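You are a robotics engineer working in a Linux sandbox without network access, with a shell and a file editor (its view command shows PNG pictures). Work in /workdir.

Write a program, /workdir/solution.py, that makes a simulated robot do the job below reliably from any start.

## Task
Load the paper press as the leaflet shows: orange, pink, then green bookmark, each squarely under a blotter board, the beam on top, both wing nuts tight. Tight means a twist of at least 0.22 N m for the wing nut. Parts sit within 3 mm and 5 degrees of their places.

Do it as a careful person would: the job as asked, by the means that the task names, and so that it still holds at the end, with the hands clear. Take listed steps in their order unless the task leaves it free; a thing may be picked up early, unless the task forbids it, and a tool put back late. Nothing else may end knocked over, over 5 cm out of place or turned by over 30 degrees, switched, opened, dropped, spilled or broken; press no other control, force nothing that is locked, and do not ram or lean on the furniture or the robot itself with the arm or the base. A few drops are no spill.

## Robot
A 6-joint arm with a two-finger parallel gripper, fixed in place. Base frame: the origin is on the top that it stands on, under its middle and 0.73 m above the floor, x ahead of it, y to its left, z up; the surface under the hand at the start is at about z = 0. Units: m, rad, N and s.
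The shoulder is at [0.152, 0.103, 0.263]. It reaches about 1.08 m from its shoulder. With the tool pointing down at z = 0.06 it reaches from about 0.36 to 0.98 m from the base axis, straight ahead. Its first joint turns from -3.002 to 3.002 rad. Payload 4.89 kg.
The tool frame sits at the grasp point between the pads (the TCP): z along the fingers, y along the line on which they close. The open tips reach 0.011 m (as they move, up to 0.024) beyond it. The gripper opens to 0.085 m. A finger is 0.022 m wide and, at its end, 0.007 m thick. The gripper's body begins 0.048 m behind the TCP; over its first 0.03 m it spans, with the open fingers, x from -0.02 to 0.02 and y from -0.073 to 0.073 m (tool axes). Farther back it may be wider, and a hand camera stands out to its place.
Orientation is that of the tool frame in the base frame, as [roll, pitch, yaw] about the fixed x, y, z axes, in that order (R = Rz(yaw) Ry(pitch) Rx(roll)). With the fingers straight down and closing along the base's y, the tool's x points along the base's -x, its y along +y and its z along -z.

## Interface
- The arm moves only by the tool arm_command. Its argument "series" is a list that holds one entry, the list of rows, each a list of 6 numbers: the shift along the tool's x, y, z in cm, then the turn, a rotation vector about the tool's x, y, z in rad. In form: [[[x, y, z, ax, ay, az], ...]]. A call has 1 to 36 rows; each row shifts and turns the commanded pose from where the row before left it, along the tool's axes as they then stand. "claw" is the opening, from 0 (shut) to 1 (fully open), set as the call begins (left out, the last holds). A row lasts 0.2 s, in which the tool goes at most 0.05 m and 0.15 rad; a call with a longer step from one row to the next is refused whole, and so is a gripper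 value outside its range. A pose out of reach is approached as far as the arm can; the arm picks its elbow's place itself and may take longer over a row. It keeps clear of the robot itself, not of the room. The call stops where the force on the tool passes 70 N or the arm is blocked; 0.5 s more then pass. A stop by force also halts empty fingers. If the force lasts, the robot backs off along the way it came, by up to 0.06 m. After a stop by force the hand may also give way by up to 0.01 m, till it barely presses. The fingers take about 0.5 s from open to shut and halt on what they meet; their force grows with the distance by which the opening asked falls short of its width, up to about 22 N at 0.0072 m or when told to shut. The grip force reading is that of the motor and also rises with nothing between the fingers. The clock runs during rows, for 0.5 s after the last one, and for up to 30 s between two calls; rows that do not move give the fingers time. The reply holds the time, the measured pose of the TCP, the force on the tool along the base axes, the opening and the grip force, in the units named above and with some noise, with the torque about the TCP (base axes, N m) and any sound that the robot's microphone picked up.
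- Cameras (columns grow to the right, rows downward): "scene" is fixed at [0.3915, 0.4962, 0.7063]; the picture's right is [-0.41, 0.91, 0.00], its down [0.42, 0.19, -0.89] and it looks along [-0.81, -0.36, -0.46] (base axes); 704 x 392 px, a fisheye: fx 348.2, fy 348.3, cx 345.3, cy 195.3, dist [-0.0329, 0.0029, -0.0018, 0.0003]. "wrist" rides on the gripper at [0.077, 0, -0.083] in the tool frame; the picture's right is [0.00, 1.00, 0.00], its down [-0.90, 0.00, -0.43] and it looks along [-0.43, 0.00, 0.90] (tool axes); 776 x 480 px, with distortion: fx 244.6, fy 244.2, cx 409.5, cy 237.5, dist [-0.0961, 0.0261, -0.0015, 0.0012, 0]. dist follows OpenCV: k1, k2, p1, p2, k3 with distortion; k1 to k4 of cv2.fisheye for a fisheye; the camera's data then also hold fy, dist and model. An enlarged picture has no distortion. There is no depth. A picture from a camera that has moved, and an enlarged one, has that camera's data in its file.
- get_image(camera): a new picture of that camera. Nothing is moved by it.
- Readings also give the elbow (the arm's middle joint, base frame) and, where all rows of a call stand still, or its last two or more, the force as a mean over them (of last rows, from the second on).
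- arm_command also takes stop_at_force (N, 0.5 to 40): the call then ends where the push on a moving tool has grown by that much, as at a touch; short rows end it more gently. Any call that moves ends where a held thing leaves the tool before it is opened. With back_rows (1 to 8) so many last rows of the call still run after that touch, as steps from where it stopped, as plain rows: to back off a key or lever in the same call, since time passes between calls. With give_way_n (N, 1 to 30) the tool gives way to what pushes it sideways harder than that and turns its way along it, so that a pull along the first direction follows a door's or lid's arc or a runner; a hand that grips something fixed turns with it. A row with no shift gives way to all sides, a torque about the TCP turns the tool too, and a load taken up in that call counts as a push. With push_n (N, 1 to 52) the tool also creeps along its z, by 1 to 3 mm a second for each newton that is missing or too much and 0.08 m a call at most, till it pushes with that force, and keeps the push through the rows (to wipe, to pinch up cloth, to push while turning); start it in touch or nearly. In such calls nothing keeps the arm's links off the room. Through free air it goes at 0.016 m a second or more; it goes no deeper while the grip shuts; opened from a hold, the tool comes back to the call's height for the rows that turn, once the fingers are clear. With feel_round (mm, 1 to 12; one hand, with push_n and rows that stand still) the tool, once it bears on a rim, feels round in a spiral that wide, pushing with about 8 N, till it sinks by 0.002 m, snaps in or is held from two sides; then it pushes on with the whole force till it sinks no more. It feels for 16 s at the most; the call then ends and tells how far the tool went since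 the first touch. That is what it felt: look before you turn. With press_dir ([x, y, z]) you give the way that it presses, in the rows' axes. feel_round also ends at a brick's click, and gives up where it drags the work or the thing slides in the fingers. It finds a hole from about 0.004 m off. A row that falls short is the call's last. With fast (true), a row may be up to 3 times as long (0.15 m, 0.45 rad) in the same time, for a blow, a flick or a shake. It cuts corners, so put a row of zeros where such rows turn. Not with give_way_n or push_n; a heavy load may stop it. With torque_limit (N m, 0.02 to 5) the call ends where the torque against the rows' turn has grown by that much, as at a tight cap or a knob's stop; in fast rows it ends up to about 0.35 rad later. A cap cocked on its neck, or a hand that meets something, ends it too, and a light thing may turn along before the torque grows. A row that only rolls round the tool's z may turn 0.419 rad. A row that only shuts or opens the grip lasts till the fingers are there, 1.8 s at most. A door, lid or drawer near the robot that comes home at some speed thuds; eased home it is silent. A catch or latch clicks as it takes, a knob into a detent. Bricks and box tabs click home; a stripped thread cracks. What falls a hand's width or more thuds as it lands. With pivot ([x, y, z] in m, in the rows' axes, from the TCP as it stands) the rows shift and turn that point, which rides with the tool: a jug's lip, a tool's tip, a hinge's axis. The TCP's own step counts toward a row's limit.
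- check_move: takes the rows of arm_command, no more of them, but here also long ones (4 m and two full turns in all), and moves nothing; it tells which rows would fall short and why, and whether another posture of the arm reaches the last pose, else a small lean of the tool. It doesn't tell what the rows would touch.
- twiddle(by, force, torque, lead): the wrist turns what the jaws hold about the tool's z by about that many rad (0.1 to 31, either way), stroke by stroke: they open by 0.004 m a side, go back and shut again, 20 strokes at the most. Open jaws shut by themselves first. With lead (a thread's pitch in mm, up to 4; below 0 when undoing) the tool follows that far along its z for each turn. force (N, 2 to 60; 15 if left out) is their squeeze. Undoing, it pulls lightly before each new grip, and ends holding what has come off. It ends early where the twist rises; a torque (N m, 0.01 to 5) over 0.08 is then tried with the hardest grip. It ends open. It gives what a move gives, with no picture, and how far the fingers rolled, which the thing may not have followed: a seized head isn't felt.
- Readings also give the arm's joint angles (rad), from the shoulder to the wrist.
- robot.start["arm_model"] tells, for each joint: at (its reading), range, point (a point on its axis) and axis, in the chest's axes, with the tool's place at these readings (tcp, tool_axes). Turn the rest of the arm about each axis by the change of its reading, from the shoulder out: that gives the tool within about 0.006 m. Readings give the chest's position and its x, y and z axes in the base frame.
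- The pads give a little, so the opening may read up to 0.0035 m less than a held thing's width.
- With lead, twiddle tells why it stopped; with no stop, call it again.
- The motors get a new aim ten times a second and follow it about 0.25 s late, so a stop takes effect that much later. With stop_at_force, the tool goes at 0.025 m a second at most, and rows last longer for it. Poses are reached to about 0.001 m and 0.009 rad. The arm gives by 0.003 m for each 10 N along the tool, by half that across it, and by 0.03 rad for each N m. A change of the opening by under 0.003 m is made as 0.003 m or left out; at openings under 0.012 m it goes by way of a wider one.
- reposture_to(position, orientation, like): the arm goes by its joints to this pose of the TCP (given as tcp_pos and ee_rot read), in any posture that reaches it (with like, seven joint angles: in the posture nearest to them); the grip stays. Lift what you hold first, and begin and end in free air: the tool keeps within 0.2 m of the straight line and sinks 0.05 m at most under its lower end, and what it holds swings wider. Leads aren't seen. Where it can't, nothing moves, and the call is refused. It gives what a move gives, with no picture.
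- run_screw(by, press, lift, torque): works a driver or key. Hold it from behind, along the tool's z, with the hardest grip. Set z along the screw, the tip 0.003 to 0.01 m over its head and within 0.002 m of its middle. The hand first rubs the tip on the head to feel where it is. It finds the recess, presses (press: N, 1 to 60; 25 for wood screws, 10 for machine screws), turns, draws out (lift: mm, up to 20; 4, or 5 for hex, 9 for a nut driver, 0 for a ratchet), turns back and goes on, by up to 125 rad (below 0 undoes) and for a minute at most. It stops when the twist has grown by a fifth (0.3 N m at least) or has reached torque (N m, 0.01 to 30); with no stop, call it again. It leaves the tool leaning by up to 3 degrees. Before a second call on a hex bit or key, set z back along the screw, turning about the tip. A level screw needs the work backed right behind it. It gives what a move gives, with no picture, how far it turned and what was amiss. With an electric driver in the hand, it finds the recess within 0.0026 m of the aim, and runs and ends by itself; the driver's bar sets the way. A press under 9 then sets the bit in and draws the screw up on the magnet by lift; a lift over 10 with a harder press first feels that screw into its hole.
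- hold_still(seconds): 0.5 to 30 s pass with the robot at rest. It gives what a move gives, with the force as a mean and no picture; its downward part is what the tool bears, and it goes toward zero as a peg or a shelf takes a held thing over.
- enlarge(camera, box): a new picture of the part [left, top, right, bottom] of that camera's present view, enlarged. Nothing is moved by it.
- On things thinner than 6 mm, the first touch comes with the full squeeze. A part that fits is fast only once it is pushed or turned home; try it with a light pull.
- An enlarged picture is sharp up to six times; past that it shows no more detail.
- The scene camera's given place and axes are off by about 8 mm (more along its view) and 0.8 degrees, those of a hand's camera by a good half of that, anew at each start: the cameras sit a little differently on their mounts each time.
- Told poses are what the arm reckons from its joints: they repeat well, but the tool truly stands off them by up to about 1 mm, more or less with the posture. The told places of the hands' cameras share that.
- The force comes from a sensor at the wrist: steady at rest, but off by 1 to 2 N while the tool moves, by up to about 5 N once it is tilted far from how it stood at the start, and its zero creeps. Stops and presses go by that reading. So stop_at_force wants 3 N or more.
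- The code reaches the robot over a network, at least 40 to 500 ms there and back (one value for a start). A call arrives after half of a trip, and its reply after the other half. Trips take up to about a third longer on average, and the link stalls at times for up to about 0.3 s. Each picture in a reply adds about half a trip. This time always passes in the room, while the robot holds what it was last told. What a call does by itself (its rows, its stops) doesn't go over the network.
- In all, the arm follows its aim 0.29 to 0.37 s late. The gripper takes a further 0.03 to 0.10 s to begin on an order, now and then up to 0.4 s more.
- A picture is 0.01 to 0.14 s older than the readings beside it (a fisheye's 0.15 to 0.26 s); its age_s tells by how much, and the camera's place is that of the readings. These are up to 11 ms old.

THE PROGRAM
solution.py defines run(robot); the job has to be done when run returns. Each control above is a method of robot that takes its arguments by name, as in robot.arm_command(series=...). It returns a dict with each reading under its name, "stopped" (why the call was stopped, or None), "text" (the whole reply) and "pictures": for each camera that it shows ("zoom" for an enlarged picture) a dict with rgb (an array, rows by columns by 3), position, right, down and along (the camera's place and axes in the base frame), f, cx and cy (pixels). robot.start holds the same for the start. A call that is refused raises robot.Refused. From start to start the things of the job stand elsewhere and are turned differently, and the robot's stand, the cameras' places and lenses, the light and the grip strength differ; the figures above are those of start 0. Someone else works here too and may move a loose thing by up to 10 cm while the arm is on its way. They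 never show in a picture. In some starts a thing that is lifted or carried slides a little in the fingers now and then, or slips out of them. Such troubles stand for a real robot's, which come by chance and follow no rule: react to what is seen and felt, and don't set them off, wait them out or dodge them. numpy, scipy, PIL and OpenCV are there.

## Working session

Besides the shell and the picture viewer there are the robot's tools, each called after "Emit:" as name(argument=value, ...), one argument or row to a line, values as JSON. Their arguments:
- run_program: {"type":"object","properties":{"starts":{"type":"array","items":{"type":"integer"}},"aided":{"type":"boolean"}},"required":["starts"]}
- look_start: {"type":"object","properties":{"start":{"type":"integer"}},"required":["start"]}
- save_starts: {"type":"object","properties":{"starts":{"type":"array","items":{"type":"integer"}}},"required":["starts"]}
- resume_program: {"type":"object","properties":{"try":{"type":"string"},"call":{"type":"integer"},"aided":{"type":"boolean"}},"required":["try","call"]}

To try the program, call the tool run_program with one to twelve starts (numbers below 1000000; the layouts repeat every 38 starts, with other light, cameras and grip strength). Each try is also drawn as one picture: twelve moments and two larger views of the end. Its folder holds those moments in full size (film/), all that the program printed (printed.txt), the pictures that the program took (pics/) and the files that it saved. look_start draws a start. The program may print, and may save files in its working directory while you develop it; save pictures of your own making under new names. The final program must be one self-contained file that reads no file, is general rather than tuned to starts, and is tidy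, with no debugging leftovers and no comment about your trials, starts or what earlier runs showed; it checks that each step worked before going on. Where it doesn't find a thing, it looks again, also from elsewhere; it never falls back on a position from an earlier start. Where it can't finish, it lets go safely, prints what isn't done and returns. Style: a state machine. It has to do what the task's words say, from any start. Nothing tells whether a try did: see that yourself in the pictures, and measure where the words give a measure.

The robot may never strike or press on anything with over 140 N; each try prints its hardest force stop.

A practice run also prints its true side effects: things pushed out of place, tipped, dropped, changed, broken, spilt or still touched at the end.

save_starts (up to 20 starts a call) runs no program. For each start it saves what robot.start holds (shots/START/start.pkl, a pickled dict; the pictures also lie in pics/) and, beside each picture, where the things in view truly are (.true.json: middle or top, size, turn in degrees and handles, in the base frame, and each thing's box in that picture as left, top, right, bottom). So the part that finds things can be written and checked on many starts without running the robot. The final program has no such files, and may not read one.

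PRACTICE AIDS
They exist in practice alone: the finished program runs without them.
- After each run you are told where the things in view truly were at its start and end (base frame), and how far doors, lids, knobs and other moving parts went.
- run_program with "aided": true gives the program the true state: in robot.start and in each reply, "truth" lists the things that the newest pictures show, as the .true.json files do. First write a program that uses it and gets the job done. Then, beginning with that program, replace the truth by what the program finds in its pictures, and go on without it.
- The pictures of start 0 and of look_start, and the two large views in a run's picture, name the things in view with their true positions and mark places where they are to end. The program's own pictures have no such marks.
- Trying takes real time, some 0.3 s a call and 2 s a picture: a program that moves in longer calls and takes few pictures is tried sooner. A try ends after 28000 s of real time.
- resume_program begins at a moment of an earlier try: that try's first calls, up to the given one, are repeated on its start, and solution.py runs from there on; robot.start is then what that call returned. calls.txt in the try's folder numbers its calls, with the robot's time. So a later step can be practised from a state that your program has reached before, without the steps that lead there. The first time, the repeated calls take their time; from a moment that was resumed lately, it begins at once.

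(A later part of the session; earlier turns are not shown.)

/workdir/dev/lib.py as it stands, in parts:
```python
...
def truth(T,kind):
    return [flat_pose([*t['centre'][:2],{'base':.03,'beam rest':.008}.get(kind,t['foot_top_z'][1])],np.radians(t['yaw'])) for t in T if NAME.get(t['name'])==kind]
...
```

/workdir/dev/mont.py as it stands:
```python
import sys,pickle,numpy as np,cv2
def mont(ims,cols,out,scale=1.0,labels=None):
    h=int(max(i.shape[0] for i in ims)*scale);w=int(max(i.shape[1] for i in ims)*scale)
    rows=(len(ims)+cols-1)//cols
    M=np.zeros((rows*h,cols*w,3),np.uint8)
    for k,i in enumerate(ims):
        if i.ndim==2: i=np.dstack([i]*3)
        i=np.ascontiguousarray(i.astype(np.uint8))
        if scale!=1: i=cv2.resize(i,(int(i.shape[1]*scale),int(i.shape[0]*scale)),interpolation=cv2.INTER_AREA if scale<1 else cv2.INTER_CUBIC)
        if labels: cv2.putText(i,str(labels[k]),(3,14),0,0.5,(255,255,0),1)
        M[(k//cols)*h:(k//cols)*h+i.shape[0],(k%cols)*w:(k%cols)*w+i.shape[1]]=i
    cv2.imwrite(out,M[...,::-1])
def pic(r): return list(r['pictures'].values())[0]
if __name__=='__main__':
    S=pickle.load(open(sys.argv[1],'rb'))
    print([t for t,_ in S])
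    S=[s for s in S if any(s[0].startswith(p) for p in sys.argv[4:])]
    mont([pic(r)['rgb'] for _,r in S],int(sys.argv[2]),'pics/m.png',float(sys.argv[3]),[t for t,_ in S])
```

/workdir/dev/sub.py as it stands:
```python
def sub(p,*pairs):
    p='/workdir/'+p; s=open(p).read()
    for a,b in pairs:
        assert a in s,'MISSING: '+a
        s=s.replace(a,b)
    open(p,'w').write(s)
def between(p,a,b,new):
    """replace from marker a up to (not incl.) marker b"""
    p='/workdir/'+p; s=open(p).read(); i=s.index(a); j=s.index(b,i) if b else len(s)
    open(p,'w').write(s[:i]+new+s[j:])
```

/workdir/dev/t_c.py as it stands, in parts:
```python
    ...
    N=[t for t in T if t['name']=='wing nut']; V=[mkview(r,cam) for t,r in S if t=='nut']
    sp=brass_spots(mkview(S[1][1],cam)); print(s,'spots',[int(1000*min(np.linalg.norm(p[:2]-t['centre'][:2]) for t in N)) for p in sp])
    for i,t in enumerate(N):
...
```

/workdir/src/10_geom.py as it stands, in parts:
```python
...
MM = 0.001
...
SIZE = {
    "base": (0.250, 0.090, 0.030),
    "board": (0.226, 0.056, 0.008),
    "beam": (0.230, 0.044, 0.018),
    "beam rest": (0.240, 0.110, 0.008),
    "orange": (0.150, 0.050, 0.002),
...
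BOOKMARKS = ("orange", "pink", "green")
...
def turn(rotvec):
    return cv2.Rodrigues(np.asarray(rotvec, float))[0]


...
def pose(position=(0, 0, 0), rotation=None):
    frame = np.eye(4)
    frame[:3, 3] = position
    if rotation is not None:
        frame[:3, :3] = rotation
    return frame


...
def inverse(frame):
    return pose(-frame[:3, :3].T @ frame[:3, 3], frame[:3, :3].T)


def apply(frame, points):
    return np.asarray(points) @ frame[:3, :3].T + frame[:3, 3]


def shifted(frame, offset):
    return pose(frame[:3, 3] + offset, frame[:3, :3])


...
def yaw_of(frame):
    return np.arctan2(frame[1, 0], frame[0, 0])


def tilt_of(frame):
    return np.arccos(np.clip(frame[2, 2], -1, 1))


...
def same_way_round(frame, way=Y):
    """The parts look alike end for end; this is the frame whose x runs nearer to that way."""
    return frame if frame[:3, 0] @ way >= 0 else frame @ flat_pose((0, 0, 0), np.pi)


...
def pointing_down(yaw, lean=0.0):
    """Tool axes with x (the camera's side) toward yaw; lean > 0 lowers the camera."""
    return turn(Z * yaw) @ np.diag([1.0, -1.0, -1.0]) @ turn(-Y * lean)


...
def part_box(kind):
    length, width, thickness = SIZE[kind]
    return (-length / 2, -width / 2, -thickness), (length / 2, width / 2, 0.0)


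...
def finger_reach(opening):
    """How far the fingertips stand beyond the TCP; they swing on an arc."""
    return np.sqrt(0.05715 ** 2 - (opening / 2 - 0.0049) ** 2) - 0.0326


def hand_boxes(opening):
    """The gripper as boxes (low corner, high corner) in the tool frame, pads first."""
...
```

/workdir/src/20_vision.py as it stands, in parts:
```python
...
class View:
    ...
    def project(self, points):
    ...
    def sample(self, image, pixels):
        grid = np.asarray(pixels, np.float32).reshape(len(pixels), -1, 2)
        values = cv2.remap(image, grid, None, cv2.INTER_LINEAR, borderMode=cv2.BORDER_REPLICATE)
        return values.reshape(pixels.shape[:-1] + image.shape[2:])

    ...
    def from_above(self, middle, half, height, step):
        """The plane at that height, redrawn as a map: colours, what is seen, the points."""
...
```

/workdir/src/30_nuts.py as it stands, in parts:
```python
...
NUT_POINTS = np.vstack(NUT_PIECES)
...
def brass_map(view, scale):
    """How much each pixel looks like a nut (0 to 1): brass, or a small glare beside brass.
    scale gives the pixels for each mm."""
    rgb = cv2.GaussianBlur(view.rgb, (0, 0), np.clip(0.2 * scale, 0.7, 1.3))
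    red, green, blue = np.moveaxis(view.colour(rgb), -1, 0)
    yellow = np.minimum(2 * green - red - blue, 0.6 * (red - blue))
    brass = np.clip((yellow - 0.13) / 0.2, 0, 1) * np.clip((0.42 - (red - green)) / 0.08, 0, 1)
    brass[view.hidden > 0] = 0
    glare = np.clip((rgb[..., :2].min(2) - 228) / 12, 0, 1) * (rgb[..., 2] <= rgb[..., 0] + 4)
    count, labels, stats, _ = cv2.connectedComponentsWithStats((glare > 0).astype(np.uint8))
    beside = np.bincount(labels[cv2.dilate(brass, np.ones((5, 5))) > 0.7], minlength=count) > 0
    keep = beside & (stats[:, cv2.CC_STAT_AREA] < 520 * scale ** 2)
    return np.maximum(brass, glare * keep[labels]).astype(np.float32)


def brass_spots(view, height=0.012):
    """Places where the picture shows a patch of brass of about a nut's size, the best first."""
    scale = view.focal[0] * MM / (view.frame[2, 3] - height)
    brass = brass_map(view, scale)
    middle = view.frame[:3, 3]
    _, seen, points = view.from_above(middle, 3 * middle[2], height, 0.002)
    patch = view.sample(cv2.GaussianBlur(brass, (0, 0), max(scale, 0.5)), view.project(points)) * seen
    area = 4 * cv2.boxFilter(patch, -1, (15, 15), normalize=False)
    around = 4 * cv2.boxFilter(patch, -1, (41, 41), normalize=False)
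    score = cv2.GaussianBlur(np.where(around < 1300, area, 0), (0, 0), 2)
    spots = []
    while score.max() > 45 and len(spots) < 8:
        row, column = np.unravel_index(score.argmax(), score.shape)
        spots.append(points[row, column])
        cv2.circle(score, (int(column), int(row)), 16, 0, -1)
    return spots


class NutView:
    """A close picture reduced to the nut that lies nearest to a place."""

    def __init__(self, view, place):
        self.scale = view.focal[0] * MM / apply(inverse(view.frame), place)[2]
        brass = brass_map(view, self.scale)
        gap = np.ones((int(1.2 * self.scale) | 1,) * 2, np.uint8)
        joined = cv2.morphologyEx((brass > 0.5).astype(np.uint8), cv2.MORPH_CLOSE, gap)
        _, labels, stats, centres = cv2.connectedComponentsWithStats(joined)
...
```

View /workdir/pics/m.png

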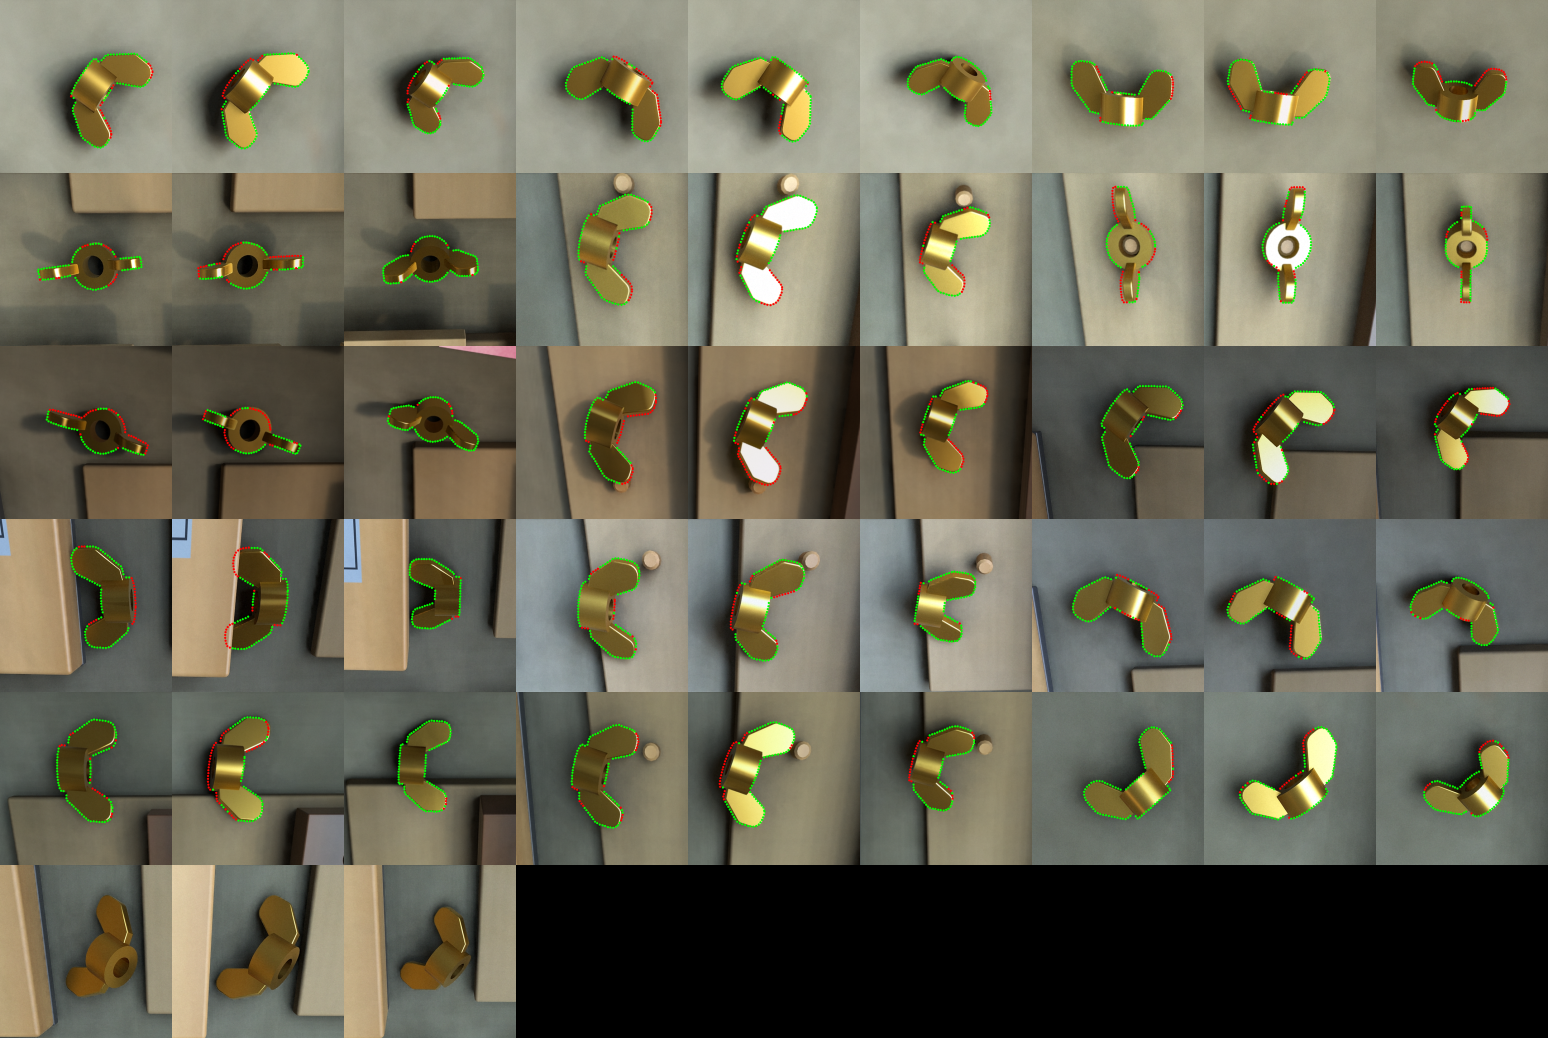

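```bash
cd /workdir && python - <<'E'
exec(open('dev/sub.py').read())
sub('src/30_nuts.py',('np.clip((0.42 - (red - green)) / 0.08, 0, 1)','np.clip((0.62 - (red - green)) / 0.08, 0, 1)'))
between('src/30_nuts.py','def brass_spots(','class NutView','''def brass_spots(view, middle, half, height):
    """Places where the picture shows a patch of brass of about a nut's size, the best first."""
    scale = view.focal[0] * MM / (view.frame[2, 3] - height)
    _, seen, points = view.from_above(middle, half, height, 0.002)
    brass = cv2.GaussianBlur(brass_map(view, scale), (0, 0), max(scale, 0.5))
    patch = view.sample(brass, view.project(points)) * seen
    area, wider = (4 * cv2.boxFilter(patch, -1, (n, n), normalize=False) for n in (19, 33))      # in square mm
    density = cv2.GaussianBlur(patch, (0, 0), 5)
    merit = np.minimum(area, 400) - 1.5 * (wider - area)
    peaks = (density == cv2.dilate(density, np.ones((15, 15)))) & (area > 60) & (area < 750) & (merit > -150)
    return list(points[peaks][np.argsort(-merit[peaks])][:6])


''')
E
cat > src/50_plan.py <<'E'


# ---------------------------------------------------------------- room for the hand

CAMERA_BOX = ((0.03, -0.024, -0.125), (0.095, 0.024, -0.078))
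WRIST_BOXES = [((-0.04, -0.04, -0.19), (0.04, 0.04, -0.15)), ((-0.055, -0.055, -0.29), (0.055, 0.055, -0.19))]
BACK_LIMIT = (pose((0.455, 0, 0), turn(Y * 0.35)), (0, -2, -0.1), (0.2, 2, 0.29))      # keeps off the leaflet's slope
TIP_FLAT = np.array([0, 0, 0.0155])         # midway between the flats on a nut's wing tips
NUT_SPAN, NUT_OPENING = 0.041, 0.049


def box_surface(low, high, spacing):
    axes = [np.linspace(a, b, int(np.ceil((b - a) / spacing)) + 1) for a, b in zip(low, high)]
    points = np.stack(np.meshgrid(*axes), -1).reshape(-1, 3)
    return points[(np.isclose(points, low) | np.isclose(points, high)).any(1)]


def hand_points(opening):
    boxes = hand_boxes(opening) + [CAMERA_BOX] + WRIST_BOXES
    return np.vstack([box_surface(low, high, 0.003 if high[2] > 0 else 0.007 if high[2] > -0.09 else 0.015)
                      for low, high in boxes])


NUT_HAND = hand_points(NUT_OPENING)


def clearance(points, boxes):
    """The least distance from the points to the boxes (frame, low corner, high corner)."""
    least = np.inf
    for frame, low, high in boxes:
        local = apply(inverse(frame), points)
        beyond = np.maximum(low - local, local - high)
        least = min(least, (np.linalg.norm(np.maximum(beyond, 0), axis=1) + np.minimum(beyond.max(1), 0)).min())
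    return least


def box_under(frame, kind, margin=0.0):
    """A flat part with all that is under it."""
    low, high = part_box(kind)
    return frame, (low[0], low[1] - margin, -0.2), (high[0], high[1] + margin, 0)


def post_box(frame, x, y, radius, top):
    return frame, (x - radius, y - radius, -0.05), (x + radius, y + radius, top)


def nut_box(place):
    return pose(place), (-0.022, -0.022, -0.03), (0.022, 0.022, 0.013)


def nut_floor(nut):
    return apply(nut, NUT_POINTS)[:, 2].min()


def nut_grips(nut, obstacles):
    """Tool poses that take a nut from wing tip to wing tip without touching anything else,
    the best first.  A lying nut is best taken with the camera on the side of its wings."""
    upright, floor = tilt_of(nut) < 0.6, nut_floor(nut)
    flats = apply(nut, TIP_FLAT + np.outer((-1, 1), X) * NUT_SPAN / 2)
    grips = []
    for side in (1, -1):
        heading = yaw_of(nut) + side * np.pi / 2
        wing_side = np.sign(pointing_down(heading)[:, 0] @ nut[:3, 2])
        for lean in (0, 0.2, -0.2, 0.35, -0.35):
            axes = pointing_down(heading, lean)
            for slide in (0, -0.003, 0.003, -0.006, 0.006):
                for bite in (0.008, 0.005):
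                    grip = pose(flats.mean(0) + axes @ (slide, 0, bite - finger_reach(NUT_SPAN)), axes)
                    lowest = apply(grip, [(x, 0, finger_reach(NUT_SPAN)) for x in (-0.011, 0.011)])[:, 2].min()
                    grip = shifted(grip, Z * max(floor + 0.0006 - lowest, 0))
                    overlap = finger_reach(NUT_SPAN) - apply(inverse(grip), flats)[:, 2].max()
                    room = min(clearance(apply(shifted(grip, -axes[:, 2] * back), NUT_HAND), obstacles)
                               for back in (0, 0.02))
                    if overlap < 0.0005 or room < 0.0005:
                        continue
                    merit = 400 * min(room, 0.004) + 150 * min(overlap, 0.008)
                    if upright:
                        merit -= 10 * abs(lean) + 100 * abs(slide)
                    else:
                        left_over = np.arccos(np.clip(nut[:3, 2] @ axes @ pointing_down(0, STANDING_LEAN)[2], -1, 1))
                        merit += 2 * (left_over < FALLS_UPRIGHT) - 2 * abs(lean) - 60 * abs(slide - 0.003 * wing_side)
                    grips.append((merit, grip))
    return [grip for _, grip in sorted(grips, key=lambda item: -item[0])]
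E
python - <<'E'
exec(open('/workdir/dev/sub.py').read())
sub('src/50_plan.py',('NUT_SPAN, NUT_OPENING = 0.041, 0.049\n','''NUT_SPAN, NUT_OPENING = 0.041, 0.049
STANDING_LEAN = -1.2                        # the tool's lean as it stands a nut on the table
FALLS_UPRIGHT = 0.62                        # a nut let go at up to this tilt drops onto its hub
'''))
E
python dev/t_c.py 2>&1 | head -3; cat > dev/t_plan.py <<'E'
exec(open('/workdir/dev/lib.py').read())
import json
for s in range(38):
    T={}
    for c in ('scene','wrist'):
        for t in json.load(open(f'/workdir/shots/{s}/pics/000_{c}.true.json'))['things']: T[(t['name'],tuple(t.get('centre',[0])))]=t
    T=list(T.values()); B=truth(T,'base')[0]; beam=same_way_round(truth(T,'beam')[0]); rest=beam@pose((0,.03,-.018))
    N=[t for t in T if t['name']=='wing nut']
    for i,t in enumerate(N):
        if t['centre'][0]<.14: continue
        line='%d %s '%(s,t['centre'][:2])
        for after in (0,1):
            ob=[box_under(B,'base'),BACK_LIMIT,nut_box(N[1-i]['centre'])]+[post_box(B,x,0,.004,.062) for x in (-.097,.097)]
            if t['centre'][2]<.013: ob.append(box_under(rest,'beam rest'))
            if t['tilt']: ob+=[post_box(rest,x,.028,.0035,.008) for x in (-.05,.05)]
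            ob+=[box_under(shifted(f,-Z*SIZE[k][2]*after),k,.014) for k in ('board',*BOOKMARKS) for f in truth(T,k)]
            ob+=[box_under(B@pose((0,0,.03)),'board'),box_under(B@pose((0,0,.048)),'beam')] if after else [box_under(beam,'beam')]
            line+=' | after' if after else ' before'
            for sg in (1,-1):
                R=turn(Z*np.radians(t['yaw']))@turn(X*sg*np.radians(t['tilt'])); nut=pose(np.array(t['centre'])-R@[0,0,.011],R)
                t0=time.time();G=nut_grips(nut,ob)
                line+=' none' if not G else ' %s%.1f'%('W' if G[0][:3,0]@nut[:3,2]>0 else 'h',clearance(apply(G[0],NUT_HAND),ob)*1e3)
        if 'none' in line or 'h' in line: print(line,round(time.time()-t0,1))
print(len(NUT_HAND))
E
sed -i 's/sp=brass_spots(mkview(S\[1\]\[1\],cam))/sp=brass_spots(mkview(S[1][1],cam),np.array([.22,-.53]),(.26,.28),.012)/' dev/t_c.py; python dev/t_c.py | grep "spots\|FAIL\|(122"; timeout 550 python dev/t_plan.py
```

```text
Traceback (most recent call last):
  File "/workdir/dev/t_c.py", line 6, in <module>
    sp=brass_spots(mkview(S[1][1],cam)); print(s,'spots',[int(1000*min(np.linalg.norm(p[:2]-t['centre'][:2]) for t in N)) for p in sp])
11 spots [4, 3]
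12 spots [314, 7, 2]
14 spots [4, 3]
19 spots [4, 0]
2 spots [2, 2]
23 spots [3, 2, 127]
25 spots [2, 5, 85]
28 spots [5, 3, 328, 256]
    [-0.1   0.45 -0.85] tilt 124.4 (122) yaw 0.2 roll -0.2 low -1.0 sc 0.88 ov 0.91 3.1
0 [0.352, -0.668]  before none none | after none none 1.8
4 [0.314, -0.588]  before h1.1 W2.8 | after none W2.8 1.7
5 [0.316, -0.472]  before W2.2 W0.5 | after W2.2 none 1.8
5 [0.159, -0.495]  before W1.5 W3.3 | after none W0.7 1.8
8 [0.338, -0.615]  before W3.2 none | after W5.4 none 1.8
9 [0.324, -0.525]  before none none | after none none 1.7
12 [0.337, -0.57]  before h5.8 h5.8 | after h5.8 h5.8 1.2
13 [0.347, -0.541]  before none W5.7 | after none W5.7 1.7
14 [0.352, -0.552]  before h1.0 none | after h1.0 none 1.5
14 [0.357, -0.63]  before h16.9 h16.9 | after h16.9 h16.9 1.5
18 [0.319, -0.608]  before none none | after none none 1.5
19 [0.34, -0.396]  before h3.8 h3.8 | after h3.8 h3.8 0.9
19 [0.358, -0.557]  before none W3.8 | after none W3.8 1.0
20 [0.324, -0.654]  before none none | after none none 1.0
21 [0.326, -0.473]  before none none | after none none 1.6
25 [0.367, -0.4]  before none none | after none none 1.7
28 [0.313, -0.676]  before none none | after none none 1.7
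33 [0.324, -0.411]  before none W4.9 | after none W4.9 1.8
34 [0.341, -0.504]  before W2.3 none | after W2.3 none 1.6
37 [0.357, -0.38]  before h25.0 h25.0 | after h42.5 h42.5 1.1
3896
```

```bash
cd /workdir && ls && wc -l src/*.py && cat src/10_geom.py src/20_vision.py
```

```text
build.py
dev
pics
runs
shots
solution.py
src
start0
tab.py
  158 src/10_geom.py
  351 src/20_vision.py
  139 src/30_nuts.py
  141 src/40_arm.py
   85 src/50_plan.py
  214 src/60_job.py
 1088 total
import copy

import cv2
import numpy as np

MM = 0.001
X, Y, Z = np.eye(3)

# Sizes of the parts: length, width, thickness.  A flat part's frame sits in the middle
# of its top face, x along it.  A nut's frame sits under its hub, x along the wings.
SIZE = {
    "base": (0.250, 0.090, 0.030),
    "board": (0.226, 0.056, 0.008),
    "beam": (0.230, 0.044, 0.018),
    "beam rest": (0.240, 0.110, 0.008),
    "orange": (0.150, 0.050, 0.002),
    "pink": (0.150, 0.050, 0.002),
    "green": (0.150, 0.050, 0.002),
}
BOOKMARKS = ("orange", "pink", "green")
FIXTURES = ("base", "press", "beam rest")
STACK = ("orange", "board", "pink", "board", "green", "board", "beam")
OUTLINE = (0.152, 0.0503)       # the frame printed on each blotter
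STUD_X, STUD_TOP, STUD_R, HOLE_R = 0.097, 0.062, 0.004, 0.005
STUDS = np.array([(STUD_X, 0, STUD_TOP), (-STUD_X, 0, STUD_TOP)])
RAIL_TOP = 0.016
HUB_R, HUB_H = 0.009, 0.011
WING_T = 0.0038
WING = MM * np.array([(6.0, 2.2), (13.0, 3.1), (20.0, 11.6), (20.5, 13.0), (20.5, 17.5), (20.2, 19.5),
                      (19.0, 21.2), (17.0, 22.0), (14.0, 22.0), (12.5, 21.5), (11.3, 20.5), (6.0, 10.5)])
NUT_MIDDLE = np.array([0, 0, 0.0105])

FULL_OPENING = 0.085
WRIST_BACK = 0.242              # from the TCP back to the wrist's middle
CLEAR_HEIGHT = 0.13             # the TCP's height at which a held part passes over the studs
STILL = [0.0] * 6


# ---------------------------------------------------------------- geometry

def turn(rotvec):
    return cv2.Rodrigues(np.asarray(rotvec, float))[0]


def rotvec_of(rotation):
    return cv2.Rodrigues(np.ascontiguousarray(rotation))[0].ravel()


def pose(position=(0, 0, 0), rotation=None):
    frame = np.eye(4)
    frame[:3, 3] = position
    if rotation is not None:
        frame[:3, :3] = rotation
    return frame


def flat_pose(position, yaw):
    return pose(position, turn(Z * yaw))


def inverse(frame):
    return pose(-frame[:3, :3].T @ frame[:3, 3], frame[:3, :3].T)


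def apply(frame, points):
    return np.asarray(points) @ frame[:3, :3].T + frame[:3, 3]


def shifted(frame, offset):
    return pose(frame[:3, 3] + offset, frame[:3, :3])


def nudged(frame, change):
    """The frame after a small shift and turn along its own axes."""
    return frame @ pose(change[:3], turn(change[3:]))


def change_between(a, b):
    """The shift and turn along a's axes that lead to b."""
    step = inverse(a) @ b
    return np.concatenate([step[:3, 3], rotvec_of(step[:3, :3])])


def unit(vector):
    return vector / (np.linalg.norm(vector, axis=-1, keepdims=True) + 1e-12)


def wrap(angle, period=2 * np.pi):
    return (angle + period / 2) % period - period / 2


def yaw_of(frame):
    return np.arctan2(frame[1, 0], frame[0, 0])


def tilt_of(frame):
    return np.arccos(np.clip(frame[2, 2], -1, 1))


def apart(a, b):
    """Distance between two frames, seen from above."""
    return np.linalg.norm(a[:2, 3] - b[:2, 3])


def same_way_round(frame, way=Y):
    """The parts look alike end for end; this is the frame whose x runs nearer to that way."""
    return frame if frame[:3, 0] @ way >= 0 else frame @ flat_pose((0, 0, 0), np.pi)


def rotation_between(a, b):
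    """The shortest turn that takes direction a to direction b."""
    axis = np.cross(a, b)
    return turn(unit(axis) * np.arctan2(np.linalg.norm(axis), a @ b))


def pointing_down(yaw, lean=0.0):
    """Tool axes with x (the camera's side) toward yaw; lean > 0 lowers the camera."""
    return turn(Z * yaw) @ np.diag([1.0, -1.0, -1.0]) @ turn(-Y * lean)


def box_corners(low, high):
    return np.array([(x, y, z) for x in (low[0], high[0]) for y in (low[1], high[1])
                     for z in (low[2], high[2])])


def part_box(kind):
    length, width, thickness = SIZE[kind]
    return (-length / 2, -width / 2, -thickness), (length / 2, width / 2, 0.0)


def around(frame, kind, margin):
    """The corners of a box that holds a flat part with a margin."""
    low, high = part_box(kind)
    return apply(frame, box_corners(np.subtract(low, (margin, margin, 0)), np.add(high, (margin, margin, 0))))


def stack_height(layers):
    return sum(SIZE[kind][2] for kind in STACK[:layers])


def finger_reach(opening):
    """How far the fingertips stand beyond the TCP; they swing on an arc."""
    return np.sqrt(0.05715 ** 2 - (opening / 2 - 0.0049) ** 2) - 0.0326


def hand_boxes(opening):
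    """The gripper as boxes (low corner, high corner) in the tool frame, pads first."""
    tip, inner = finger_reach(opening), opening / 2
    one_side = [((-0.011, inner, tip - 0.038), (0.011, inner + 0.0075, tip)),
                ((-0.008, inner, tip - 0.038), (0.008, inner + 0.016, tip - 0.020)),
                ((-0.014, inner, tip - 0.058), (0.014, inner + 0.032, tip - 0.038)),
                ((-0.020, 0.005, -0.080), (0.020, inner + 0.014, tip - 0.038)),
                ((-0.014, 0.020, -0.095), (0.014, max(0.069, inner + 0.032), tip - 0.058))]
    boxes = []
    for low, high in one_side:
        boxes += [(low, high), ((low[0], -high[1], low[2]), (high[0], -low[1], high[2]))]
    return boxes + [((-0.031, -0.040, -0.100), (0.031, 0.040, -0.062)),
                    ((-0.038, -0.040, -0.150), (0.038, 0.040, -0.100))]


# ---------------------------------------------------------------- pictures

class Camera:
    """What is learnt about the hand camera: its error on the mount and its colour cast."""

    def __init__(self):
        self.mount = np.zeros(6)
        self.cast = np.zeros(3)


class View:
    """One picture of the hand camera, with the tool's pose when it was taken."""

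    def __init__(self, picture, camera, tool, opening):
        self.camera, self.tool = camera, tool
        self.rgb = np.asarray(picture["rgb"], np.float32)
        left, _, right = np.linalg.svd(np.array([picture[k] for k in ("right", "down", "along")]).T)
        self.told = pose(picture["position"], left @ right)
        self.focal = np.array([picture["f"], picture.get("fy", picture["f"])], float)
        self.centre = np.array([picture["cx"], picture["cy"]], float) - 0.5
        self.dist = picture.get("dist")
        self.hidden = np.zeros(self.rgb.shape[:2], np.uint8)
        for low, high in hand_boxes(opening)[:-1]:
            self.hide(apply(tool, box_corners(low, high)))

    @property
    def frame(self):
        return nudged(self.told, self.camera.mount)

    def project(self, points):
        local = apply(inverse(self.frame), points)
        xy = np.clip(local[..., :2] / np.maximum(local[..., 2:], 1e-3), -4, 4)
        if self.dist is not None:
            k1, k2, p1, p2, k3 = self.dist
            x, y = xy[..., 0], xy[..., 1]
            r2 = x * x + y * y
            gain = 1 + r2 * (k1 + r2 * (k2 + r2 * k3))
            xy = np.stack([x * gain + 2 * p1 * x * y + p2 * (r2 + 2 * x * x),
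                           y * gain + p1 * (r2 + 2 * y * y) + 2 * p2 * x * y], -1)
        return xy * self.focal + self.centre

    def sample(self, image, pixels):
        grid = np.asarray(pixels, np.float32).reshape(len(pixels), -1, 2)
        values = cv2.remap(image, grid, None, cv2.INTER_LINEAR, borderMode=cv2.BORDER_REPLICATE)
        return values.reshape(pixels.shape[:-1] + image.shape[2:])

    def hide(self, points):
        """Marks what a convex body covers in the picture."""
        blends = np.linspace(0, 1, 5)[:, None, None, None]
        points = (points[:, None] * blends + points[None] * (1 - blends)).reshape(-1, 3)
        hull = cv2.convexHull(np.round(self.project(points)).astype(np.int32))
        cv2.fillConvexPoly(self.hidden, hull, 1)
        cv2.polylines(self.hidden, [hull], True, 1, 5)

    def sees(self, pixels, margin=3):
        height, width = self.hidden.shape
        inside = ((pixels >= margin) & (pixels <= (width - 1 - margin, height - 1 - margin))).all(-1)
        index = np.clip(np.round(pixels), 0, (width - 1, height - 1)).astype(int)
        return inside & (self.hidden[index[..., 1], index[..., 0]] == 0)

    def colour(self, rgb):
        """Logarithmic colour without the camera's cast."""
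        return np.log(rgb + 8) - self.camera.cast

    def from_above(self, middle, half, height, step):
        """The plane at that height, redrawn as a map: colours, what is seen, the points."""
        xs, ys = (np.arange(c - h, c + h, step) for c, h in zip(middle[:2], np.broadcast_to(half, 2)))
        points = np.stack([*np.meshgrid(xs, ys), np.full((len(ys), len(xs)), height)], -1)
        pixels = self.project(points)
        blur = 0.45 * step * self.focal[0] / max(self.frame[2, 3] - height, 0.05)
        smooth = cv2.GaussianBlur(self.rgb, (0, 0), max(blur, 0.5))
        return self.sample(smooth, pixels), self.sees(pixels), points


# ---------------------------------------------------------------- edge models

STEP, LINE = 0, 1


class Edges:
    """Points on a flat part's edges, each with the way off the part's face, its sort
    (a step in colour or a printed line) and the side or hole that it belongs to."""

    def __init__(self):
        self.rows, self.groups = [], 0

    def add(self, points, ways, sort, span):
        for point, way in zip(points, ways):
            self.rows.append((*point, *way, sort, span, self.groups))
        self.groups += 1
        table = np.array(self.rows)
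        self.points, self.ways = table[:, :3], table[:, 3:6]
        self.sort, self.span, self.group = table[:, 6], table[:, 7], table[:, 8].astype(int)
        return self

    def rectangle(self, length, width, sort=STEP):
        for way, along, reach, run, count in ((Y, X, width, length, 22), (X, Y, length, width, 10)):
            steps = np.linspace(-1, 1, count)[:, None] * (run / 2 - 0.005)
            for side in (-1, 1):
                self.add(side * way * reach / 2 + steps * along, [side * way] * count, sort, 1.8)
        return self

    def circles(self, x, y, z, radius, outward):
        angles = np.arange(12) * np.pi / 6
        rays = np.stack([np.cos(angles), np.sin(angles), 0 * angles], 1)
        for side in (-1, 1):
            self.add((side * x, y, z) + radius * rays, rays if outward else -rays, STEP, 0.4)
        return self

    def seen_in(self, view, frame):
        """The points, their pixels, the normals there and the pixels for each mm."""
        world, ways = apply(frame, self.points), self.ways @ frame[:3, :3].T
        pixels = view.project(world)
        along = view.project(world + MM * np.cross(frame[:3, 2], ways)) - pixels
        across = view.project(world + MM * ways) - pixels
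        normals = unit(along[:, ::-1] * (1, -1))
        scale = (across * normals).sum(1)
        return (self.points, pixels, normals * np.sign(scale)[:, None], np.abs(scale) + 1e-6,
                along * self.span[:, None], self.sort, self.group)


MODEL = {kind: Edges().rectangle(*SIZE[kind][:2]) for kind in SIZE}
MODEL["base"] = Edges().rectangle(0.2484, 0.0886).rectangle(*OUTLINE, LINE)     # its edges are rounded
MODEL["press"] = Edges().rectangle(0.2484, 0.0886).circles(STUD_X, 0, STUD_TOP, 0.00305, True)
MODEL["board"].rectangle(*OUTLINE, LINE).circles(STUD_X, 0, 0, HOLE_R, False)
MODEL["beam"].circles(STUD_X, 0, 0, HOLE_R, False)
MODEL["outline"] = Edges().rectangle(*OUTLINE, LINE)


class Matches:
    """Where the edges of a model are found in one picture, within reach (mm) of a pose."""

    def __init__(self, view, model, frame, reach):
        self.view = view
        self.points, pixels, self.normals, self.scale, along, sort, self.group = model.seen_in(view, frame)
        self.visible = view.sees(pixels)
        window = np.maximum(reach * self.scale, 1.5)
        limit = np.ceil(window[self.visible].max(initial=2)) + 8
        steps = np.arange(-limit, limit + 0.1, 0.5)
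        grid = (pixels[:, None, None] + steps[:, None, None] * self.normals[:, None, None]
                + np.linspace(-1, 1, 5)[:, None] * along[:, None, None])
        profile = view.sample(view.rgb, grid).mean(2)
        profile = cv2.GaussianBlur(profile, (9, 1), 1.5)
        light = profile.mean(2)
        slope = np.gradient(profile, axis=1) * 2
        change = np.sqrt(slope.mean(2) ** 2 + 5 * slope.var(2))
        side = int(np.clip(2.4 * np.median(self.scale), 4, 10))
        valley = np.minimum(np.roll(light, side, 1), np.roll(light, -side, 1)) - light
        is_line = (sort == LINE)[:, None]
        response = np.where(is_line, -light, change)
        strength = np.where(is_line, valley / 2, change)
        peak = (response >= np.roll(response, 1, 1)) & (response > np.roll(response, -1, 1))
        strength = np.where(peak & (np.abs(steps) <= window[:, None]), strength, 0)
        floor = 0.8 + 0.008 * light[:, len(steps) // 2]
        share = np.where(is_line, 0.8, 0.45)
        good = strength >= np.maximum(share * strength.max(1, keepdims=True), floor[:, None])
        first = np.clip(good.argmax(1), 1, len(steps) - 2)
        a, b, c = (response[np.arange(len(first)), first + k] for k in (-1, 0, 1))
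        offset = steps[first] + 0.25 * (a - c) / np.minimum(a - 2 * b + c, -1e-6)
        self.found = self.visible & good.any(1)
        self.targets = pixels + np.where(self.found, offset, 0)[:, None] * self.normals

    def errors(self, frame):
        """How far each edge point lies off its find, in pixels."""
        return ((self.view.project(apply(frame, self.points)) - self.targets) * self.normals).sum(1)

    def agree(self, frame, tolerance=0.5):
        return self.found & (np.abs(self.errors(frame)) < np.maximum(tolerance * self.scale, 0.9))


def robust_solve(errors_of, spreads, softness, rounds=4):
    """Parameters that make the errors small.  spreads tell how far each may stray from 0;
    errors well beyond softness count as outliers."""
    spreads = np.asarray(spreads, float)
    x, free = np.zeros(len(spreads)), np.flatnonzero(spreads)
    errors = errors_of(x)
    jacobian = np.stack([(errors_of(1e-5 * np.eye(len(x))[i]) - errors) / 1e-5 for i in free], 1)
    for _ in range(rounds):
        weights = 1 / (1 + (errors / softness) ** 2) ** 2
        normal = jacobian.T @ (jacobian * weights[:, None]) + np.diag(spreads[free] ** -2.0)
        x[free] -= np.linalg.solve(normal, jacobian.T @ (weights * errors) + x[free] / spreads[free] ** 2)
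        errors = errors_of(x)
    return x


LYING = (0.02, 0.02, 0, 0, 0, 0.2)              # slides and turns in its plane only
LEVEL = (0.02, 0.02, 0.01, 0, 0, 0.2)           # and may lie higher or lower
FREE = (0.02, 0.02, 0.01, 0.1, 0.1, 0.2)
HELD = (0.02, 0.005, 0.01, 0.005, 0.1, 0.05)    # the pads leave it little room to roll


class Fit:
    """A model laid on the pictures, with the share of its edges that they bear out."""

    def __init__(self, views, model, frame, freedom, reaches=(5, 3, 1.5, 1)):
        for reach in reaches:
            matches = [Matches(view, model, frame, reach) for view in views]
            softness = np.concatenate([np.maximum(0.5 * reach * m.scale, 0.7)[m.found] for m in matches])
            if len(softness) < 12:
                break
            frame = nudged(frame, robust_solve(
                lambda x: np.concatenate([m.errors(nudged(frame, x))[m.found] for m in matches]),
                freedom, softness))
        self.frame = frame
        self.matches = [Matches(view, model, frame, 1.2) for view in views]
        visible = np.concatenate([m.visible for m in self.matches])
        agree = np.concatenate([m.agree(frame) for m in self.matches])
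        group = np.concatenate([m.group for m in self.matches])
        self.seen = visible.mean() if len(visible) else 0.0
        self.score = agree.sum() / max(visible.sum(), 1)
        counts = np.bincount(group, visible)
        self.sides = (np.bincount(group, agree) / np.maximum(counts, 1))[counts > 4]


# ---------------------------------------------------------------- finding flat parts

def edge_field(rgb, seen):
    """Edge strength (0 to 1) times the doubled direction of the edge, as two planes."""
    colour = np.log(rgb + 12)
    colour = 3 * colour - 2 * colour.mean(2, keepdims=True)
    dx, dy = (cv2.Sobel(colour, cv2.CV_32F, i, 1 - i) / 8 for i in (1, 0))
    field = np.stack([(dx * dx - dy * dy).mean(2), (2 * dx * dy).mean(2)], -1)
    field /= (dx * dx + dy * dy).mean(2)[..., None] + 0.025 ** 2
    field *= cv2.erode(seen.astype(np.uint8), np.ones((3, 3)))[..., None]
    return cv2.GaussianBlur(field, (0, 0), 1.0)


def search(view, model, middle, half, height, count):
    """Likely poses of a part that lies flat at about that height, the best first."""
    step = 0.002
    rgb, seen, points = view.from_above(middle, np.add(half, 0.13), height, step)
    field = edge_field(rgb, seen)
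    size = [cv2.getOptimalDFTSize(n + 70) for n in seen.shape]
    spectrum = np.fft.fft2(field[..., 0] + 1j * field[..., 1], size)
    weight = 1 / np.sqrt(np.bincount(model.group))[model.group]
    best, best_yaw = np.full(seen.shape, -1.0), np.zeros(seen.shape)
    for yaw in np.radians(np.arange(0, 180, 2.5)):
        rotation = turn(Z * yaw)
        spots = np.round(model.points @ rotation.T / step).astype(int)
        ways = model.ways @ rotation.T
        pattern = np.zeros(size, np.complex64)
        np.add.at(pattern, (spots[:, 1], spots[:, 0]), weight * (ways[:, 0] + 1j * ways[:, 1]) ** 2)
        score = np.fft.ifft2(spectrum * np.fft.fft2(pattern).conj()).real[:seen.shape[0], :seen.shape[1]]
        best_yaw[score > best] = yaw
        best = np.maximum(best, score)
    best[(np.abs(points[..., :2] - middle[:2]) > half).any(-1)] = -1
    poses = []
    for _ in range(count):
        row, column = np.unravel_index(best.argmax(), best.shape)
        poses.append(flat_pose(points[row, column], best_yaw[row, column]))
        cv2.circle(best, (int(column), int(row)), 5, -1, -1)
    return poses


def bookmark_kind(colours):
    """The bookmark that most of these logarithmic colours speak for, or None."""
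    red, green, blue = colours.T
    votes = {"green": (green - red > 0.08) & (green - blue > 0.025),
             "pink": (red - green > 0.06) & (blue - green > 0.04),
             "orange": (red - green > -0.02) & (red - blue > 0.35) & (green - blue > 0.15)}
    kind = max(votes, key=lambda name: votes[name].sum())
    not_glaring = (colours.min(1) < np.log(205)).sum()
    return kind if votes[kind].sum() > max(0.4 * not_glaring, 3) else None


def face_colours(view, frame, xs, ys):
    """The colours that the picture shows at a grid of points on a part's top face."""
    pixels = view.project(apply(frame, [(x, y, 0) for x in xs for y in ys]))
    return view.colour(view.sample(view.rgb, pixels)[view.sees(pixels)])


def looks_like(kind, view, frame):
    """Whether the colours inside a fitted outline are those of that kind of part."""
    face = face_colours(view, frame, np.linspace(-0.068, 0.068, 15), np.linspace(-0.018, 0.018, 5))
    if len(face) < 15:
        return False
    if kind in BOOKMARKS:
        return bookmark_kind(face) == kind
    if kind in ("base", "board"):
        return np.median(face[:, 2] - face[:, 0]) > -0.15
    if kind == "beam":
        spots = np.array([-0.002, 0, 0.002])
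        holes = [face_colours(view, frame, x + spots, spots) for x in (-STUD_X, STUD_X)]
        dark = all(np.median(hole) < np.median(face) - 0.2 for hole in holes if len(hole))
        return dark and np.median(face[:, 0] - face[:, 1]) > -0.03
    return True


def convincing(kind, view, fit):
    least = 0.75 if kind in BOOKMARKS else 0.6
    return (fit.seen > 0.5 and fit.score > least and (fit.sides < 0.3).sum() <= (kind not in BOOKMARKS)
            and looks_like(kind, view, fit.frame))


def fit_part(view, kind, seed):
    """A flat part fitted from a seed: level where that suits the picture, else aslant."""
    level = Fit([view], MODEL[kind], seed, LEVEL)
    if level.score > 0.88 or kind in FIXTURES:
        return level
    aslant = Fit([view], MODEL[kind], level.frame, FREE, (8, 5, 5, 3, 1.5, 1))
    return aslant if aslant.score > level.score + 0.1 else level


def find_parts(view, kind, middle, half, heights):
    """All parts of a kind that the picture shows around a place, the clearest first."""
    fits = [fit_part(view, kind, seed) for height in heights
            for seed in search(view, MODEL[kind], np.asarray(middle), half, height, 12)
            if looks_like(kind, view, seed)]
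    distinct = []
    for fit in sorted(fits, key=lambda fit: -fit.score):
        if (convincing(kind, view, fit) and -0.006 < fit.frame[2, 3] < 0.11
                and all(apart(fit.frame, other) > 0.025 for other in distinct)):
            distinct.append(same_way_round(fit.frame))
    return distinct


def colour_cast(view, middle):
    """The camera's colour cast, taken from the grey top around a place."""
    rgb, seen, _ = view.from_above(middle, (0.3, 0.4), 0, 0.004)
    colour = np.log(rgb[seen] + 8)
    return np.median(colour - colour.mean(1, keepdims=True), 0)


def calibrate(camera, views, frame):
    """Finds the camera's error on its mount from pictures of the base's printed outline taken
    from several sides.  Gives the base's pose, or None where the pictures disagree."""
    matches, height = [], SIZE["base"][2]
    for view in views:
        seeds = search(view, MODEL["base"], frame[:3, 3], 0.03, height, 4)
        seeds = [Fit([view], MODEL["base"], same_way_round(seed, frame[:3, 0]), FREE, (8, 5, 3)).frame
                 for seed in seeds]
        best = max((Fit([view], MODEL["outline"], seed, FREE, (3, 1.5, 1)) for seed in seeds),
                   key=lambda fit: fit.score)
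        if best.score > 0.8 and best.seen > 0.8 and best.sides.min() > 0.5:
            matches += best.matches
    if len(matches) < len(views) - 1:
        return None
    spreads = np.array([0.02, 0.02, 0.03, 0.04, 0.04, 0.04, 0.1, 0.1, 0.0005, 0, 0, 0.5])
    for softness in (50, 10, 2, 1, 1):
        mount = camera.mount.copy()
        frame = pose((*frame[:2, 3], height), frame[:3, :3])

        def errors_of(x):
            camera.mount = mount + x[:6]
            return np.concatenate([m.errors(nudged(frame, x[6:]))[m.found] for m in matches])

        x = robust_solve(errors_of, spreads, softness)
        camera.mount, frame = mount + x[:6], nudged(frame, x[6:])
    return frame if all(m.agree(frame, 0.8).mean() > 0.7 for m in matches) else None
```

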